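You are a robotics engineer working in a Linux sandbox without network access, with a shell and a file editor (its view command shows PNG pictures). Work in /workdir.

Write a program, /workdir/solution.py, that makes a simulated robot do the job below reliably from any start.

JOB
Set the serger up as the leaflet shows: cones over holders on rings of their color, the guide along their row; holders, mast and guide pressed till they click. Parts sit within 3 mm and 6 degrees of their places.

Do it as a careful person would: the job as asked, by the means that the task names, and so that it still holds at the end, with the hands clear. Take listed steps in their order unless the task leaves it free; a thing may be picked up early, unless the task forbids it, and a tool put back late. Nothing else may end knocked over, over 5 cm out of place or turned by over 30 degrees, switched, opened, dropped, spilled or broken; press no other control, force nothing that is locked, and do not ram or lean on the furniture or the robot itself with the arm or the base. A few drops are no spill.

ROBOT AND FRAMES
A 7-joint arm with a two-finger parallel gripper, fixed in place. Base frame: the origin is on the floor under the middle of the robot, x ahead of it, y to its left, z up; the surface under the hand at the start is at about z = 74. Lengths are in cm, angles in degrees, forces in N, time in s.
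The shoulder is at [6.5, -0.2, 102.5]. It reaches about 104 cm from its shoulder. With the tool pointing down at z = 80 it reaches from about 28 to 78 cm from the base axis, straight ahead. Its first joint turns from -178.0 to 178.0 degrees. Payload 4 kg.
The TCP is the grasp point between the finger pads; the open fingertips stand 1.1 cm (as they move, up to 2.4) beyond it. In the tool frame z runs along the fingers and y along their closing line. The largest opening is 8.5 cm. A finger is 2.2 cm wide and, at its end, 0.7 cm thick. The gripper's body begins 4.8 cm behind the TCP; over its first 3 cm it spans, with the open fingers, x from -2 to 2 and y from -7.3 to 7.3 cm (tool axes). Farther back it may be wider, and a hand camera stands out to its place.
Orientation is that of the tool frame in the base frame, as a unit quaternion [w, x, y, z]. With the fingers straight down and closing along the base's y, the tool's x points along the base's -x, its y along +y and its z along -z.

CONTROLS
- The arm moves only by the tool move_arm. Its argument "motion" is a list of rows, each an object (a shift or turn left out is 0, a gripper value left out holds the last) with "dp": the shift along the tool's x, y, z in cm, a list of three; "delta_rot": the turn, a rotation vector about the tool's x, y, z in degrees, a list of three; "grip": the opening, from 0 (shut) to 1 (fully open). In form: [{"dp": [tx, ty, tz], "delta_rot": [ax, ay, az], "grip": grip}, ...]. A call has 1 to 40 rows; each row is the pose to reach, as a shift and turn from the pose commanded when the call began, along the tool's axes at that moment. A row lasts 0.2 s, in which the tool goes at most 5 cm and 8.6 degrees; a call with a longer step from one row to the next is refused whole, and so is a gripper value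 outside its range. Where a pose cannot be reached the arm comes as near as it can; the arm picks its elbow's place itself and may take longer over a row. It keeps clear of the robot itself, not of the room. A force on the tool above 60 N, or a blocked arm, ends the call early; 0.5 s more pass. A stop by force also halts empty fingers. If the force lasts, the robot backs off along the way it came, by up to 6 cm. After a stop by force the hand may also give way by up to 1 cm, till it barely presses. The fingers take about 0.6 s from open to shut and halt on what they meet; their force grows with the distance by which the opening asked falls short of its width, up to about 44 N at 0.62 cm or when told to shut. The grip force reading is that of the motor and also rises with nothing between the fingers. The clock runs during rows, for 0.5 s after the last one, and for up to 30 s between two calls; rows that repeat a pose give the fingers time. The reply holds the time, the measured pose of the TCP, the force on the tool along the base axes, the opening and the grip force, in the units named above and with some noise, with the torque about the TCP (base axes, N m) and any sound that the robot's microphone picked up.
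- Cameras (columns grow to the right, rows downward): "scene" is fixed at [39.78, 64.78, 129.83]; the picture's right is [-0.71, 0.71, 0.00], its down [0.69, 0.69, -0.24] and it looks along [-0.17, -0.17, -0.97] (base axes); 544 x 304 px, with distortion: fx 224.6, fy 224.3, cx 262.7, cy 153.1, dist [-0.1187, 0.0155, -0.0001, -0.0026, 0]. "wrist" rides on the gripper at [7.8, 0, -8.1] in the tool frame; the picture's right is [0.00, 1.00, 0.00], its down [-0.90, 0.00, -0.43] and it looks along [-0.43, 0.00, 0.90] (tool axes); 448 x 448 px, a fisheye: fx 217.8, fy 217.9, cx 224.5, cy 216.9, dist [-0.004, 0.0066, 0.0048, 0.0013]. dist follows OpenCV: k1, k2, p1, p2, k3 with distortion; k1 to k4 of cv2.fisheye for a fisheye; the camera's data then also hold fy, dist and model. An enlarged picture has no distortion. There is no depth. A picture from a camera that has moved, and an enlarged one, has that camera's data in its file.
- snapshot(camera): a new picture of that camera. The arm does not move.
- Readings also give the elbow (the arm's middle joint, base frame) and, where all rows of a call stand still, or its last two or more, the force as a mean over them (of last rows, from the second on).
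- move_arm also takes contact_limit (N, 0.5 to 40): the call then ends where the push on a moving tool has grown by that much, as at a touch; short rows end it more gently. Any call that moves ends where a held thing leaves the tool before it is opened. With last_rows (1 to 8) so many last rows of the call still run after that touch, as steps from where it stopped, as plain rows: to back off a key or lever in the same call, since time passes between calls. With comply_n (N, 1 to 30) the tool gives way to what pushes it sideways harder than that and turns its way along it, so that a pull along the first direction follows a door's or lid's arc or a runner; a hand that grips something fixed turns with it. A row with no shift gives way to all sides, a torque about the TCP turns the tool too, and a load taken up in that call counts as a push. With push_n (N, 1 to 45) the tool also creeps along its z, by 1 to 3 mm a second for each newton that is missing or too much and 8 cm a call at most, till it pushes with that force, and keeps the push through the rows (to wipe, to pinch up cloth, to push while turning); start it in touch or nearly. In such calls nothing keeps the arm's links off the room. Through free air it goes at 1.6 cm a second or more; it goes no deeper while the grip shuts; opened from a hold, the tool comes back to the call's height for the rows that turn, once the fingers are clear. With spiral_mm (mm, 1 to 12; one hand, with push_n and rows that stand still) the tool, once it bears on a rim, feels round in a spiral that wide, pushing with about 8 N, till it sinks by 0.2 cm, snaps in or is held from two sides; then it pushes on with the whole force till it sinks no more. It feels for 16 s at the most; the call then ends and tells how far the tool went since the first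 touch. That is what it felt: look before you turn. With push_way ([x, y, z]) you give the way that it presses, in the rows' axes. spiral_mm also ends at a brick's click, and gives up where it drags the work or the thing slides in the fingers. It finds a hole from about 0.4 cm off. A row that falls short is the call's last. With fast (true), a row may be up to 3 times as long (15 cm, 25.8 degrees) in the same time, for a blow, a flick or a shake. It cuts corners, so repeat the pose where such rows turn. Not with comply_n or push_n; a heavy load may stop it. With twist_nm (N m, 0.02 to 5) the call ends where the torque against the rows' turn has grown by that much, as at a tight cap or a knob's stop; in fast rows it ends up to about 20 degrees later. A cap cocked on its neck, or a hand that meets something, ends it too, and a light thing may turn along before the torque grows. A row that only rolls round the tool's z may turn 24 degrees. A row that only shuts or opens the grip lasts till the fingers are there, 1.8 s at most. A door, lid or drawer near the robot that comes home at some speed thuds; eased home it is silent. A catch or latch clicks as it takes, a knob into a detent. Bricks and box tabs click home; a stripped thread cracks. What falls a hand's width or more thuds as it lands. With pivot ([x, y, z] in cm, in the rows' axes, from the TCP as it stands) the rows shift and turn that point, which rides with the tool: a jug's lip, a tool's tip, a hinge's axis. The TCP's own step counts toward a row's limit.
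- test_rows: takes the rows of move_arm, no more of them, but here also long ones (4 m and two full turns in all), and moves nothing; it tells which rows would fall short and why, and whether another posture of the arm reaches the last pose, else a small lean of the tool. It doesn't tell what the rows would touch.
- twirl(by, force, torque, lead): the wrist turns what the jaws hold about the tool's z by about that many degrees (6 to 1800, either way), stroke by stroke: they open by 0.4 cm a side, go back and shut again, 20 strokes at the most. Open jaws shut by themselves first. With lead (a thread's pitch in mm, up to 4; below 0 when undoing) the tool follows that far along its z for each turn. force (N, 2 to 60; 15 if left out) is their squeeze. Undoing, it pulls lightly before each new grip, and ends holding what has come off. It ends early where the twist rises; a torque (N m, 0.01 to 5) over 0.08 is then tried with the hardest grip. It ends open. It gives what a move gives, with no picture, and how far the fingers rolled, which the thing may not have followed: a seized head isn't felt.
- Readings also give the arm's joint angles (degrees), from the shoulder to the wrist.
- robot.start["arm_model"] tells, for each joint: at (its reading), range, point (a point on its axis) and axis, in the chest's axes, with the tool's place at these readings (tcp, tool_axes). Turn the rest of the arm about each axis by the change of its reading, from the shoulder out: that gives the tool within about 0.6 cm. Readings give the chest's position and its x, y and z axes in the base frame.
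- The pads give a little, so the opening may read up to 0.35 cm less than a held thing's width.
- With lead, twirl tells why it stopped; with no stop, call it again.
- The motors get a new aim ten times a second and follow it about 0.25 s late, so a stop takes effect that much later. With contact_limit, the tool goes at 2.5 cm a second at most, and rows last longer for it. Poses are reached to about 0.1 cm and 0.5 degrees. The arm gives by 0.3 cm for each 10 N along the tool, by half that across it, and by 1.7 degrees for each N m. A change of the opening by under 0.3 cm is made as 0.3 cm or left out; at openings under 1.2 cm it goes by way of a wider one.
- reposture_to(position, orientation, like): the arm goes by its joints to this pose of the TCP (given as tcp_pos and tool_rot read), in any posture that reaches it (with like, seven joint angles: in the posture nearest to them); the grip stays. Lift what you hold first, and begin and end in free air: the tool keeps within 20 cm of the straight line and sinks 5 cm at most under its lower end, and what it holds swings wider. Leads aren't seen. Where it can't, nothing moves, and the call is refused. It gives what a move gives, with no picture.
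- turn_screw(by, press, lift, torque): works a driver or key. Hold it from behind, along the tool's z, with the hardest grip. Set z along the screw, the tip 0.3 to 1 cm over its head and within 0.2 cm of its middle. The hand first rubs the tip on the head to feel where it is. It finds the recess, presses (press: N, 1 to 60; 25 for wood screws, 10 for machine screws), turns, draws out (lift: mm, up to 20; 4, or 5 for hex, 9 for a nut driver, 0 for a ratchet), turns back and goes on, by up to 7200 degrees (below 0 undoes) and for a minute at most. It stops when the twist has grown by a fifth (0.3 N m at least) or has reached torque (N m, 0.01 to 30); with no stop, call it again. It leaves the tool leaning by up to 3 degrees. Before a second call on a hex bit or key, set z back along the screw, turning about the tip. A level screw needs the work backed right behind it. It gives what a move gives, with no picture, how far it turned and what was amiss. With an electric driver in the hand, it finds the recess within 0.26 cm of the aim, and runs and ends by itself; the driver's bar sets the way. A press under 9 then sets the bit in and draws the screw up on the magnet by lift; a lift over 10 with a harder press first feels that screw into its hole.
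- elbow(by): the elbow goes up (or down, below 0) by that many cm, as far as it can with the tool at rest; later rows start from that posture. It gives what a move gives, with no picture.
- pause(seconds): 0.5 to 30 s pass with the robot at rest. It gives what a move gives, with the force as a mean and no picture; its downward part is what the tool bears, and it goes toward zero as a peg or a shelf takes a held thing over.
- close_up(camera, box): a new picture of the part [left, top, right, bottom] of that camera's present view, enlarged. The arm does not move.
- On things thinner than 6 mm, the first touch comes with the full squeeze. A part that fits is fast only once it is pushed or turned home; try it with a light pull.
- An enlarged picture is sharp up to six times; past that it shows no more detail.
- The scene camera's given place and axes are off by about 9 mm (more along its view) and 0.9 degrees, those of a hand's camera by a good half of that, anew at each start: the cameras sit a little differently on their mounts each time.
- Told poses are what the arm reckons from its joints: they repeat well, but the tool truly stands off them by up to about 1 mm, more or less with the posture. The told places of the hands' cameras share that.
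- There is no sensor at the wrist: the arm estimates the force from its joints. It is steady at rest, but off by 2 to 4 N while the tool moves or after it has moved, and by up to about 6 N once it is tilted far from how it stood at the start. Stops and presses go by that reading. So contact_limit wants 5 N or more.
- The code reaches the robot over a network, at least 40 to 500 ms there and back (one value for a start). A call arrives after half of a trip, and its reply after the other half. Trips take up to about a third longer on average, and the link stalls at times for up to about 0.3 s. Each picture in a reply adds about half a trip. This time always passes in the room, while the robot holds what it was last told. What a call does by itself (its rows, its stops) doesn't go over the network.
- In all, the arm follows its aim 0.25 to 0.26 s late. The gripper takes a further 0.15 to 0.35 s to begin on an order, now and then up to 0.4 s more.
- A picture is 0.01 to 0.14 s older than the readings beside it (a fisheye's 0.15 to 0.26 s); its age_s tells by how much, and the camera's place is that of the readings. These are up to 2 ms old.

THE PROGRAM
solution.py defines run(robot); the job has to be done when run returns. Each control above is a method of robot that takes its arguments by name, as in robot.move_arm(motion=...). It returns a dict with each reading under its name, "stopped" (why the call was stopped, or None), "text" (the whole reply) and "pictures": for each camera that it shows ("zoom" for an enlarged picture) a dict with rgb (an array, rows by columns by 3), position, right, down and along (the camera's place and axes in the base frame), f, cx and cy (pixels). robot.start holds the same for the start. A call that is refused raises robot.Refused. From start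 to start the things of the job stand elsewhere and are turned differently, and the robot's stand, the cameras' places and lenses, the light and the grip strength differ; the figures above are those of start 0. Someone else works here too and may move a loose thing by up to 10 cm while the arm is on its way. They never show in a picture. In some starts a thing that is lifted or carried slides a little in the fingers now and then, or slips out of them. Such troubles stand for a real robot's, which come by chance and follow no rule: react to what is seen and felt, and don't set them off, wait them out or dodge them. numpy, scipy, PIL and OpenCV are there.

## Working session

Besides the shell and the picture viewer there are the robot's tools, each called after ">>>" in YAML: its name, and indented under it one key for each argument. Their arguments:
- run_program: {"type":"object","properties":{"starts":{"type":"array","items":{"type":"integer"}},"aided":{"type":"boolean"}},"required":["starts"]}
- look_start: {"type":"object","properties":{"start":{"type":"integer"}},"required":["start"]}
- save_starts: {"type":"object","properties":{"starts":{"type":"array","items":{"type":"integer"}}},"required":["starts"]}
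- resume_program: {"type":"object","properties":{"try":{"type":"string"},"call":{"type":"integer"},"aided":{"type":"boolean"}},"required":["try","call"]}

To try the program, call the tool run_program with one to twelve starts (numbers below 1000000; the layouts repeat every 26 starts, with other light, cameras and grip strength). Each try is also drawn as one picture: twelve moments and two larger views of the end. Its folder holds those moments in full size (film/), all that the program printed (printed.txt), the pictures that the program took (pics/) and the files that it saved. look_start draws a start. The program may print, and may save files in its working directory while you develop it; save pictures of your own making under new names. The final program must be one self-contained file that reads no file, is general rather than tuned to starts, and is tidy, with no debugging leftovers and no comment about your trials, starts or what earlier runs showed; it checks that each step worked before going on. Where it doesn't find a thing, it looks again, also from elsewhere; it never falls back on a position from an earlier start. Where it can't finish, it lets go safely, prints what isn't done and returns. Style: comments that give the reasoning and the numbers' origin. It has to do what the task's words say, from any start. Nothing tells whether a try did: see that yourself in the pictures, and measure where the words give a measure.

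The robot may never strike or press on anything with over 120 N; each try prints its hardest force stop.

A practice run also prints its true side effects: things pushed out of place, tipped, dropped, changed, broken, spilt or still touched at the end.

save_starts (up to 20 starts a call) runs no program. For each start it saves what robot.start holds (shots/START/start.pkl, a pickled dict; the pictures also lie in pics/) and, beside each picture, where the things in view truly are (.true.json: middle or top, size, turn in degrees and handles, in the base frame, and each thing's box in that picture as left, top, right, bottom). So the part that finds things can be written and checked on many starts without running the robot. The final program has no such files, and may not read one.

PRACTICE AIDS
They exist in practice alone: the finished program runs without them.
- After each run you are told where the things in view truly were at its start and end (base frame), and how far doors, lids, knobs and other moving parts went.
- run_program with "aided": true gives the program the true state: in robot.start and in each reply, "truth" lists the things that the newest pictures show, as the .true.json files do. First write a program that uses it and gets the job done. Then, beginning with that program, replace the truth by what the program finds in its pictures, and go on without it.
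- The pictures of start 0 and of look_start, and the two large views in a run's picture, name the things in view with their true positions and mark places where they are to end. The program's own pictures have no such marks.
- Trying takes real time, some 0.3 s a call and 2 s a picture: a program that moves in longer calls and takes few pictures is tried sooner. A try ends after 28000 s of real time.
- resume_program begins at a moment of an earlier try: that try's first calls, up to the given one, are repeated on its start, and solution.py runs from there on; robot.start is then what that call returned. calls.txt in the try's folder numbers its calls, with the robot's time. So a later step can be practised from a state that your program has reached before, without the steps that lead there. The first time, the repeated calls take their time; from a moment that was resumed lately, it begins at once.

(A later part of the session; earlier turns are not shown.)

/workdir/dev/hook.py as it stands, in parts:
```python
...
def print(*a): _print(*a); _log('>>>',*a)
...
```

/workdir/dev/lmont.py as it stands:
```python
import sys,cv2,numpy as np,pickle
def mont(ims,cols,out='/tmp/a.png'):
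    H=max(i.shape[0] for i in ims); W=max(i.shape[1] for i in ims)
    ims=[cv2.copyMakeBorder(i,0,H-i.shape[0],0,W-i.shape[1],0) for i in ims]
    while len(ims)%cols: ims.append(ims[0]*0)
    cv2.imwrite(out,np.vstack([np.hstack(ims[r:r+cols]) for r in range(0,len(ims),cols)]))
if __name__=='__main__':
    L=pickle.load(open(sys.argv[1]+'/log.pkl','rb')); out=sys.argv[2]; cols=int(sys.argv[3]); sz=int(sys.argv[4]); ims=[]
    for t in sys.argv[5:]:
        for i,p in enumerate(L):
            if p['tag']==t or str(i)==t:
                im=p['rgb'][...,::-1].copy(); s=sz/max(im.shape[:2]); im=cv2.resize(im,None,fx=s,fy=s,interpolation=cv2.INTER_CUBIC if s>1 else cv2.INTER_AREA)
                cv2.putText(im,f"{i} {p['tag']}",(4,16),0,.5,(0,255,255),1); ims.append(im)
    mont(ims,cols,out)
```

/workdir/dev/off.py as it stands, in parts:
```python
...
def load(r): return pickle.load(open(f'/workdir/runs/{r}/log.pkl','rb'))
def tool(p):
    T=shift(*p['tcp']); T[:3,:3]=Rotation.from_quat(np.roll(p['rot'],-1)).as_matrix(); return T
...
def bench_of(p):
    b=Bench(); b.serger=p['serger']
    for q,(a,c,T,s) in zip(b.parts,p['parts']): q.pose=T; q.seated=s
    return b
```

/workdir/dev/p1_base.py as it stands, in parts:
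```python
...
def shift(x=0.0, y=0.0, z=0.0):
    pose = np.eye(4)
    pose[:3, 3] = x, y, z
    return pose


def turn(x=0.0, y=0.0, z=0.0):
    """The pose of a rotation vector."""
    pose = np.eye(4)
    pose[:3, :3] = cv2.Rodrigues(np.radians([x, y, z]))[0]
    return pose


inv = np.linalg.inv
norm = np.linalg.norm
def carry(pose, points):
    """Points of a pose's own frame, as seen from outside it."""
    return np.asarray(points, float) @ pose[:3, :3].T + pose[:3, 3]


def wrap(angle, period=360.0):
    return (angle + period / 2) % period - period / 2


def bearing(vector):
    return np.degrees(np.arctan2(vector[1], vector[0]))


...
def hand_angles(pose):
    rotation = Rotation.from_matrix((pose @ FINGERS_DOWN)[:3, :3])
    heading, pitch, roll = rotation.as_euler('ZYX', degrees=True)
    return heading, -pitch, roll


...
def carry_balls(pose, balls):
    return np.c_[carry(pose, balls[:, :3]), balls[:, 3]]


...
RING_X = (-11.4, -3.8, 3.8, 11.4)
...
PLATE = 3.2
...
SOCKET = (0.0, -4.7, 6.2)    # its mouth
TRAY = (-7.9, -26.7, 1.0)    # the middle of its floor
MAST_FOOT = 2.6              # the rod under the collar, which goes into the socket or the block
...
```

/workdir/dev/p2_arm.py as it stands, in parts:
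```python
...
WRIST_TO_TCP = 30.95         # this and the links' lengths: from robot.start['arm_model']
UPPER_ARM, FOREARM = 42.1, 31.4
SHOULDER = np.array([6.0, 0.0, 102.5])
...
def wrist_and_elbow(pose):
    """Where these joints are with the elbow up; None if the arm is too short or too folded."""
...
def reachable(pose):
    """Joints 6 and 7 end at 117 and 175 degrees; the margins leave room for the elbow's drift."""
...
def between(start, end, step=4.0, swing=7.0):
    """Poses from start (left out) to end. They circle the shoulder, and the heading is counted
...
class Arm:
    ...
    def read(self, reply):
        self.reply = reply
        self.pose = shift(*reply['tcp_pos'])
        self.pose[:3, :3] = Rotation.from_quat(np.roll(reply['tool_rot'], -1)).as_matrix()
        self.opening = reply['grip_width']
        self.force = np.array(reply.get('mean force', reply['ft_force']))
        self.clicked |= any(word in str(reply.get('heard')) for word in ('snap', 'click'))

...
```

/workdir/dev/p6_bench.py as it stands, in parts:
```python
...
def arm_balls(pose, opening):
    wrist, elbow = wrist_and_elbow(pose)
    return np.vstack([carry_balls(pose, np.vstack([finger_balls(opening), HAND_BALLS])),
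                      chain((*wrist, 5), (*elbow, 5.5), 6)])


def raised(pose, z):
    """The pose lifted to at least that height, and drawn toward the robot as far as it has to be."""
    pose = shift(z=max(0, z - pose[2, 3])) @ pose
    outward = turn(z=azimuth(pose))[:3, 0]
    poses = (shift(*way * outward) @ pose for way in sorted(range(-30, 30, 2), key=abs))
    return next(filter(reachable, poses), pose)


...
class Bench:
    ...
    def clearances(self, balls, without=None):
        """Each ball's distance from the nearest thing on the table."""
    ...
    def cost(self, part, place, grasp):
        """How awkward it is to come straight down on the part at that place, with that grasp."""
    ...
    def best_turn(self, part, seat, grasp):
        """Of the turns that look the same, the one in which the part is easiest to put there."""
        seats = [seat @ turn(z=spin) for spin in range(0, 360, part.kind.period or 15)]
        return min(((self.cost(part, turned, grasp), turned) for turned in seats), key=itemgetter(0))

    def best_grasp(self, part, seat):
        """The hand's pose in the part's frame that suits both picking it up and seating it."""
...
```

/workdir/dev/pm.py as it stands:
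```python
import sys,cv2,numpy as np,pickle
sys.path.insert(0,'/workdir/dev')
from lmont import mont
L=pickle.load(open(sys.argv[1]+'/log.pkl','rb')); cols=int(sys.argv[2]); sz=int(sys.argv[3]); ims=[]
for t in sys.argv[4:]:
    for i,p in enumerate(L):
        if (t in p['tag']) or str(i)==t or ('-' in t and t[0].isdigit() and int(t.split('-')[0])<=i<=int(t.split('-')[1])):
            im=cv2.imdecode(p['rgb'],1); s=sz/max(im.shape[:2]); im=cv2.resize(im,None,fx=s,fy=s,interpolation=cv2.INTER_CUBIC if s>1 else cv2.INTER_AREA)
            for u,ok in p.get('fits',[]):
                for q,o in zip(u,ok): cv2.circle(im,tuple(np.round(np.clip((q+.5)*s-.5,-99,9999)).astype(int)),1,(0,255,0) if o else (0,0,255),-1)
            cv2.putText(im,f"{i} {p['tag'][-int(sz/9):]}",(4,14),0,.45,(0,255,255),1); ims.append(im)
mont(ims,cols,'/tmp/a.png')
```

```bash
cd /workdir/dev && cat > t1.py <<'EOF'
exec(open('/workdir/dev/off.py').read())
def why(pose):
    j=wrist_and_elbow(pose); w=carry(pose,(0,0,-WRIST_TO_TCP))-SHOULDER
    if j is None: return f'span {norm(w):.1f} level {norm(w[:2]):.1f}'
    f=(j[0]-j[1])/FOREARM; h=np.cross(f,pose[:3,2])
    return f'span {norm(w):.1f} bend {np.degrees(np.arctan2(norm(h),f@pose[:3,2])):.0f} j7 {np.degrees(np.arccos(-pose[:3,1]@h/norm(h))):.0f}'
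def show(b,start,goal,part=None,hold=None,w=2.2):
    print(np.round(hand_angles(start)),np.round(hand_angles(goal)),start[:3,3],goal[:3,3],why(start),'|',why(goal))
    def room(pose):
        balls=arm_balls(pose,w)
        if part: balls=np.vstack([balls,carry_balls(pose@hold,part.kind.balls)])
        return round(b.clearances(balls,part).min(),1)
    for z in np.arange(105,122,3):
        up,over=raised(start,z),raised(goal,z); legs=between(start,up),between(up,over),between(over,goal)
        try: print(z,up[:3,3],over[:3,3],''.join('01'[int(reachable(q))] for q in legs[1]),[float(min(map(room,l))) for l in legs])
        except Exception as e: print(z,e)
if __name__=='__main__':
    p=load('021_start19')[-1]; b=bench_of(p); start=tool(p); hold=inv(start)@p['args'][-1][4]; part=b.guide
    c,seat=b.best_turn(part,b.mast.pose@shift(z=22.5),inv(hold)); show(b,start,shift(z=5.4)@seat@inv(hold),part,hold)
    p=load('021_start15')[-1]; b=bench_of(p); start=tool(p); hold=inv(start)@p['args'][-1][4]; part=b.catcher
    for sp in (0,180):
        pose=b.serger@shift(*TRAY)@turn(z=sp)@inv(hold); balls=arm_balls(pose,1.85)
        print(why(pose),why(shift(z=9)@pose),[round(b.clearances(balls+(0,0,z,0),part).min(),1) for z in range(0,27,3)])
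    L=load('021_start12'); p=L[80]; print(why(tool(p)),[(a,b) for a,b,c,d in p['parts'] if c is None])
EOF
python t1.py; grep "fit trim\|fit guide" ../runs/021_start12/log.txt | head -8; grep -n "overview" ../runs/021_start12/log.txt | head -12 | awk '{print $4}' | tr '\n' ' '
```

```text
[-136.  -10.    0.] [ 30. -10.   0.] [ 45.56 -47.62  83.37] [ 51.58 -20.95 109.52] span 63.3 bend 66 j7 76 | span 65.4 bend 100 j7 50
105 [ 45.56 -47.62 105.  ] [ 51.58 -20.95 109.52] 111111000000000001111111 [1.2, 2.0, 3.0]
108 [ 45.56 -47.62 108.  ] [ 51.58 -20.95 109.52] 000000000000000000111111 [1.2, 2.7, 3.0]
111 [ 43.   -44.54 111.  ] [ 51.58 -20.95 111.  ] 110000000000000000001111 [1.0, 4.5, 3.0]
114 [ 41.73 -43.   114.  ] [ 49.77 -20.12 114.  ] 000000000000000000000011 [0.9, 7.5, 3.0]
117 [ 37.89 -38.39 117.  ] [ 44.31 -17.61 117.  ] 100000000000000000000011 [0.6, 10.5, 3.0]
120 [ 34.06 -33.77 120.  ] [ 33.41 -12.6  120.  ] 100000000000000000000001 [0.4, 14.2, 3.0]
span 43.0 bend 38 j7 117 span 45.3 bend 51 j7 107 [np.float64(-4.3), np.float64(-4.1), np.float64(-2.9), np.float64(-1.8), np.float64(-0.9), np.float64(1.5), np.float64(2.7), np.float64(4.3), np.float64(5.7)]
span 39.3 bend 42 j7 146 span 41.8 bend 56 j7 138 [np.float64(-0.2), np.float64(-0.2), np.float64(-0.2), np.float64(1.1), np.float64(2.9), np.float64(2.6), np.float64(2.7), np.float64(4.4), np.float64(6.1)]
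span 63.4 bend 50 j7 0 [('leaflet', 'white')]
     fit guide 0.47 at [21.97 12.11  0.  ] tilt 0.0 moved [0.25 0.36 0.  ] [ 0.   0.  -0.7] truth off [25.45 53.11  0.  ] tilt 0
     fit guide 0.42 at [23.06 19.99  0.  ] tilt 0.0 moved [0.38 0.83 0.  ] [0.  0.  1.3] truth off [26.63 60.98  0.  ] tilt 0
     fit guide 0.46 at [23.33 21.33  0.  ] tilt 0.0 moved [-0.01 -0.83  0.  ] [0.  0.  1.3] truth off [26.91 62.31  0.  ] tilt 0
     fit guide 0.28 at [23.56 11.35  0.  ] tilt 0.0 moved [-0.89  0.24  0.  ] [0.  0.  0.5] truth off [27.03 52.33  0.  ] tilt 0
     fit guide 0.37 at [28.05 44.17  0.  ] tilt 0.0 moved [0.11 0.21 0.  ] [0.  0.  1.5] truth off [31.89 85.09  0.  ] tilt 0
     fit trim catcher 0.82 at [ 11.58 -27.1    0.  ] tilt 0.0 moved [-0.19  0.51  0.  ] [  0.    0.  -11.4] truth off [ 0.01 -0.28  0.  ] tilt 0
     fit guide 0.89 at [ -3.  -41.4   0. ] tilt 0.0 moved [0.04 0.09 0.  ] [ 0.   0.  -0.9] truth off [-0.14 -0.11  0.  ] tilt 0
5 15 23 26 29 30 31 32 33 34 35 36 
```

```bash
cd /workdir; grep -h "fit leaflet" runs/02[01]_*/log.txt | awk '{print $3}' | tr '\n' ' '; echo; grep -h -B1 "fit leaflet" runs/021_start12/log.txt | cut -c1-150| head -12; python dev/pm.py runs/021_start12 3 500 5 15 16
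```

```text
0.84 0.81 0.83 0.85 0.83 0.82 0.86 0.82 0.81 0.86 0.37 0.51 0.46 0.36 0.40 0.47 0.55 0.39 0.49 0.56 0.38 0.49 0.79 0.81 0.81 0.53 0.61 0.31 0.45 0.51 0.61 0.47 0.41 0.46 0.58 0.29 0.52 0.28 0.46 0.81 0.86 0.83 0.88 0.85 0.81 0.59 0.58 0.42 0.41 0.45 0.56 0.36 0.37 0.48 0.86 
  #26 pic 16 search>scan>inspect_loose>inspect>look
     fit leaflet 0.37 at [23.72 30.3   0.  ] tilt 0.0 moved [0.3  0.24 0.  ] [ 0.  0. -0.] truth off [-8.51 -0.53 -9.38] tilt 0
  #27 pic 17 search>scan>inspect_loose>inspect>look
     fit leaflet 0.51 at [23.47 21.2   0.  ] tilt 0.0 moved [ 0.66 -2.98  0.  ] [ 0.   0.  -1.1] truth off [-8.88 -9.66 -9.38] tilt 0
  #28 pic 18 search>scan>inspect_loose>inspect>look
     fit leaflet 0.46 at [22.32 17.79  0.  ] tilt 0.0 moved [ 0.65 -0.17  0.  ] [ 0.  0. -0.] truth off [-10.06 -13.01  -9.38] tilt 0
--
  #71 pic 44 install>pick>search>scan>inspect_loose>inspect>look
     fit leaflet 0.36 at [23.5  30.07  0.  ] tilt 0.0 moved [ 0.02 -0.    0.  ] [0.  0.  0.2] truth off [-8.74 -0.74 -9.38] tilt 0
  #72 pic 45 install>pick>search>scan>inspect_loose>inspect>look
     fit leaflet 0.40 at [22.25 22.9   0.  ] tilt 0.0 moved [-0.44 -1.46  0.  ] [0.  0.  0.6] truth off [-10.07  -7.89  -9.38] tilt 0
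  #73 pic 46 install>pick>search>scan>inspect_loose>inspect>look
```

View /tmp/a.png

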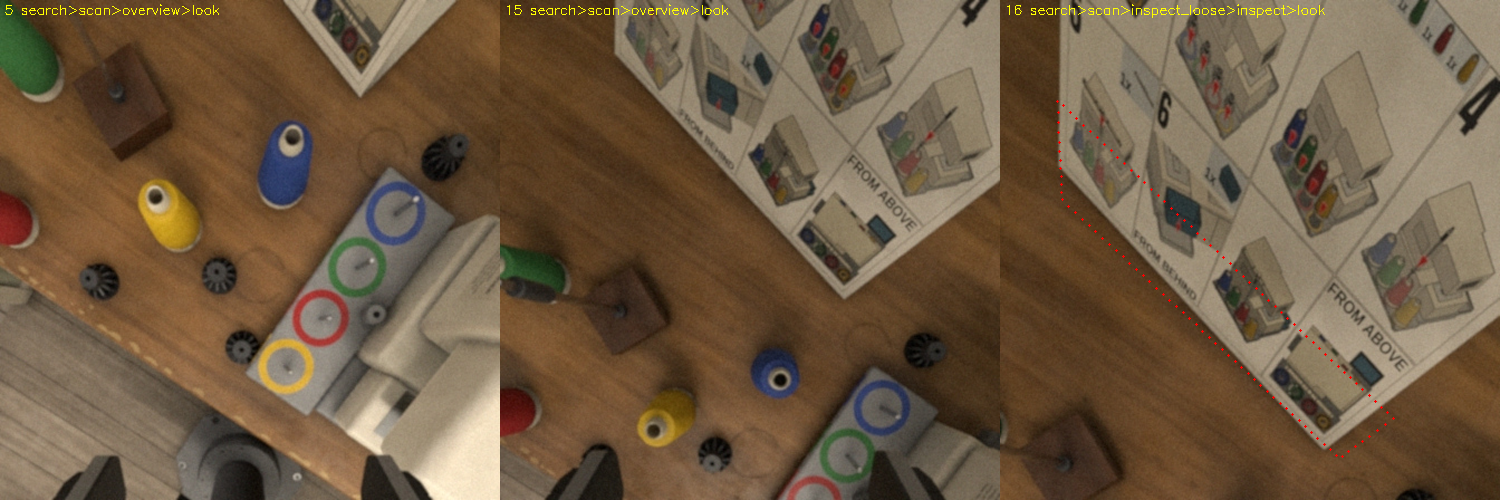

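```bash
cd /workdir/dev; cat > t2.py <<'EOF'
exec(open('/workdir/dev/off.py').read())
import glob
for r in sorted(glob.glob('../runs/02[01]_*')):
    L=load(r.split('/')[-1]); sz={}
    for p in L:
        for t in p['truth'] or []:
            sz.setdefault(t['name'],t)
    t=sz['leaflet']; print(r[-7:],t['size'],t['foot_top_z'],carry(inv(L[-1]['serger']),t['centre']),round(wrap(t['yaw']-bearing(L[-1]['serger'][:,0]))),[sz[n]['size'] for n in ('serger cone','trim catcher','thread guide')] if r[-1] in '02' else '')
print(sz.keys())
EOF
python t2.py
```

```text
_start0 [42.0, 19.3, 26.5] [74.0, 100.5] [27.56 32.56 13.3 ] -87 [[6.4, 6.1, 11.2], [10.0, 5.2, 5.0], [25.0, 2.2, 2.5]]
_start1 [42.0, 19.3, 26.5] [74.0, 100.5] [34.63 17.84 13.3 ] -104 
_start2 [42.0, 19.3, 26.5] [74.0, 100.5] [34.21 27.23 13.3 ] -100 [[6.4, 6.1, 11.2], [10.0, 5.2, 5.0], [25.0, 2.2, 2.5]]
_start3 [42.0, 19.3, 26.5] [74.0, 100.5] [33.98 28.52 13.3 ] -71 
_start4 [42.0, 19.3, 26.5] [74.0, 100.5] [32.49 36.44 13.3 ] -84 
_start5 [42.0, 19.3, 26.5] [74.0, 100.5] [34.13 33.6  13.3 ] -86 
_start6 [42.0, 19.3, 26.5] [74.0, 100.5] [36.27 25.57 13.3 ] -83 
_start8 [42.0, 19.3, 26.5] [74.0, 100.5] [29.23 28.23 13.3 ] -92 
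start10 [42.0, 19.3, 26.5] [74.0, 100.5] [34.06 31.96 13.3 ] -105 [[6.4, 6.1, 11.2], [10.0, 5.2, 5.0], [25.0, 2.2, 2.5]]
start11 [42.0, 19.3, 26.5] [74.0, 100.5] [34.85 25.88 13.3 ] -90 
start12 [42.0, 19.3, 26.5] [74.0, 100.5] [34.21 30.64 13.3 ] -101 [[6.4, 6.1, 11.2], [10.0, 5.2, 5.0], [25.0, 2.2, 2.5]]
start13 [42.0, 19.3, 26.5] [74.0, 100.5] [34.1  18.39 13.3 ] -98 
start14 [42.0, 19.3, 26.5] [74.0, 100.5] [36.03 31.44 13.3 ] -96 
start15 [42.0, 19.3, 26.5] [74.0, 100.5] [36.7  16.54 13.3 ] -85 
start16 [42.0, 19.3, 26.5] [74.0, 100.5] [36.9  25.61 13.3 ] -85 
start17 [42.0, 19.3, 26.5] [74.0, 100.5] [36.84 30.04 13.3 ] -100 
start18 [42.0, 19.3, 26.5] [74.0, 100.5] [40.59 22.16 13.3 ] -91 
start19 [42.0, 19.3, 26.5] [74.0, 100.5] [28.77 38.94 13.3 ] -88 
_start8 [42.0, 19.3, 26.5] [74.0, 100.5] [29.27 28.19 13.3 ] -92 
_start9 [42.0, 19.3, 26.5] [74.0, 100.5] [37.48 18.53 13.3 ] -86 
dict_keys(['serger cone', 'trim catcher', 'cone holder', 'thread mast', 'mast block', 'leaflet', 'thread guide'])
```

```bash
cd /workdir/dev; cat > sh.py <<'EOF'
# shares of true and false fits by kind and context
import sys,re,numpy as np,collections
V=lambda s:np.array(s.split(),float); D=collections.defaultdict(list)
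for r in sys.argv[1:]:
    for l in open(f'{r}/log.txt'):
        m=re.match(r'\s+#(\d+) (pic \d+|\d+s) (\S+)',l)
        if m: n,pic,tag=m.groups()
        f=re.match(r'\s+fit (.*?) (\d\.\d\d) at \[(.*?)\] tilt ([\d.]+) moved \[(.*?)\] \[(.*?)\] ?(?:truth off \[(.*?)\] tilt (\d+))?',l)
        if f and 'inspect' in tag and f[1]!='leaflet':
            ok=bool(f[7]) and abs(V(f[7])).max()<.6
            D[f[1],'over' if 'overview' in tag else 'scan' if 'scan' in tag else 'near',ok].append((float(f[2]),r[-2:]+':'+pic[4:]))
for k in sorted(D):
    v=sorted(D[k]); print(k,len(v),v[:4] if k[2] else v[-4:])
EOF
python sh.py ../runs/02[01]_*; cat > t3.py <<'EOF'
exec(open('/workdir/dev/off.py').read())
import glob
for r in sorted(glob.glob('../runs/02[01]_*')):
    L=load(r.split('/')[-1]); p=[p for p in L if 'pick' in p['tag']][0]; b=bench_of(p); o=[]; t=time.time()
    rings=[b.serger @ shift(x, 0, PLATE) for x in RING_X]; so=b.serger @ shift(*SOCKET) @ shift(z=-MAST_FOOT)
    for q,s in list(zip(b.holders,rings))[::-1]+list(zip(b.cones,rings))[::-1]+[(b.mast,so),(b.guide,so@shift(z=22.5)),(b.catcher,b.serger@shift(*TRAY))]:
        try:
            g=b.best_grasp(q,s); o.append(f"{b.cost(q,q.pose,g):.0f}+{b.best_turn(q,s,g)[0]:.0f}/{hand_angles(g)[1]+0:.0f}")
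        except Setback: o.append('X')
        q.pose=s
    print(r[-2:],' '.join(o).replace('/-0','').replace('/0',''),f'{time.time()-t:.0f}s')
EOF
python t3.py
```

```text
('cone', 'near', np.True_) 221 [(0.64, 't5:72'), (0.69, 't2:108'), (0.7, 't3:97'), (0.7, 't5:78')]
('cone', 'over', np.False_) 1 [(0.09, 't8:107')]
('cone', 'over', np.True_) 9 [(0.48, 't6:63'), (0.52, 't6:68'), (0.53, 't6:73'), (0.68, 't6:37')]
('cone', 'scan', np.False_) 3 [(0.14, 't6:9'), (0.33, 't0:10'), (0.34, '18:10')]
('cone', 'scan', np.True_) 85 [(0.76, '10:11'), (0.76, '12:19'), (0.76, 't3:11'), (0.78, 't1:9')]
('guide', 'near', np.True_) 47 [(0.76, '10:135'), (0.76, 't9:163'), (0.77, '18:134'), (0.77, 't1:132')]
('guide', 'scan', np.False_) 59 [(0.5, 't8:14'), (0.52, 't0:14'), (0.54, 't8:13'), (0.58, '11:14')]
('guide', 'scan', np.True_) 20 [(0.73, '15:27'), (0.78, 't6:22'), (0.79, '14:42'), (0.79, 't2:24')]
('holder', 'near', np.True_) 232 [(0.62, '11:31'), (0.64, '11:29'), (0.68, '10:43'), (0.69, '14:47')]
('holder', 'over', np.False_) 1 [(0.13, '11:53')]
('holder', 'over', np.True_) 19 [(0.76, '13:64'), (0.77, '14:72'), (0.78, '14:69'), (0.78, 't6:27')]
('holder', 'scan', np.False_) 3 [(0.29, '10:17'), (0.29, '15:15'), (0.3, '10:18')]
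('holder', 'scan', np.True_) 81 [(0.79, '11:20'), (0.8, '15:14'), (0.8, 't4:12'), (0.8, 't5:15')]
('mast', 'near', np.True_) 52 [(0.55, '15:170'), (0.57, '18:119'), (0.58, 't3:119'), (0.58, 't4:117')]
('mast', 'scan', np.False_) 1 [(0.65, '16:7')]
('mast', 'scan', np.True_) 23 [(0.49, '17:9'), (0.57, 't4:7'), (0.58, 't3:9'), (0.62, '13:7')]
('mast block', 'over', False) 4 [(0.77, '12:31'), (0.79, '12:71'), (0.8, '12:39'), (0.8, '12:88')]
('mast block', 'over', np.True_) 4 [(0.78, 't2:26'), (0.79, 't6:50'), (0.9, '16:27'), (0.92, 't2:96')]
('mast block', 'scan', False) 16 [(0.86, 't5:6'), (0.86, 't8:7'), (0.87, '19:6'), (0.89, '16:6')]
('mast block', 'scan', np.True_) 4 [(0.65, '18:18'), (0.74, 't1:6'), (0.84, 't2:6'), (0.86, 't6:6')]
('trim catcher', 'near', np.True_) 45 [(0.73, '10:156'), (0.73, '18:147'), (0.73, '18:149'), (0.73, 't1:155')]
('trim catcher', 'over', np.False_) 1 [(0.14, '14:169')]
('trim catcher', 'scan', np.False_) 1 [(0.24, 't2:11')]
('trim catcher', 'scan', np.True_) 21 [(0.81, '10:26'), (0.82, '11:25'), (0.82, '12:27'), (0.84, 't6:21')]
t0 1+23 1+23 1+24/10 0+20 0+4 1+4 0+2 0+3/20 0+8/20 6+55 10+13/-20 4s
t1 4+24 0+24 2+24 2+20 1+4 1+4 0+0/10 1+0 0+10 5+55 10+40/36 4s
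t2 0+22 56+22 2+22 1+19/10 1+5/10 0+2 0+2 0+3/30 0+8/10 27+44/-20 0+103/-10 3s
t3 11+20/-10 1+23 0+22 0+21 0+5/10 0+3 0+2/20 1+1 0+9/20 7+54 16+13/-20 4s
t4 4+23 0+23 0+22 2+20 0+5/20 1+3 0+2 0+0 0+9/20 4+54 7+13/-20 4s
t5 0+22 1+22/20 0+22 0+19/10 2+4/30 0+2 1+2 1+0 0+8/10 7+53 2+14/-20 3s
t6 6+23 1+23 0+22 0+20 1+3 1+5/20 1+2 0+0 1+8 7+54 1+13/-20 4s
t8 0+23 1+23 1+22 0+21 0+5/10 0+3 1+2/20 0+1 0+9/30 7+54 16+15/-20 3s
10 0+24 1+20/20 7+24 0+19/10 2+4 1+5 0+1 1+0 1+7/20 4+55 3+40/36 4s
11 22+23 13+23 0+23 1+20 1+4 1+3 0+1 0+0 0+8/20 1+55 5+13/-20 4s
12 84+22 13+20/-10 1+22 1+20 0+3 1+4/30 0+3/10 0+0 0+10/30 8+54 9+15/-20 3s
13 0+23 0+23 0+22 1+20 0+3 0+5/20 0+2 1+0 1+9/20 4+54 7+13/-20 4s
14 1+320/30 27+23 1+22 1+21 0+3 0+3 1+2/20 1+1 0+9/20 9+42/10 2+22/30 3s
15 0+34/10 0+23 0+22 1+20 0+3 0+3 2+2 0+0 0+8/10 9+52 0+135/20 3s
16 1+33/10 17+24 1+24 0+20 0+4 1+4 0+1 1+1 0+8/20 9+55 1+12/-20 4s
17 12+22 0+22 0+22 1+20 1+3 0+2 0+2 0+0 1+10/30 9+54 3+15/-20 4s
18 1+23 6+23 0+23 0+20 0+4/10 0+3 1+1 0+0 0+8/20 6+55 7+13/-20 4s
19 0+22 0+22 3+22 0+24 1+2 0+2 0+2 0+1/10 0+10/30 17+45/-10 2+14/-20 4s
t8 0+23 1+23 1+22 0+21 0+5/10 0+3 1+2/20 0+1 0+9/30 7+54 16+15/-20 3s
t9 7+23 0+23 0+22 1+20 1+3 0+3 1+2 0+3/20 0+8/10 7+54 6+14/-20 3s
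```

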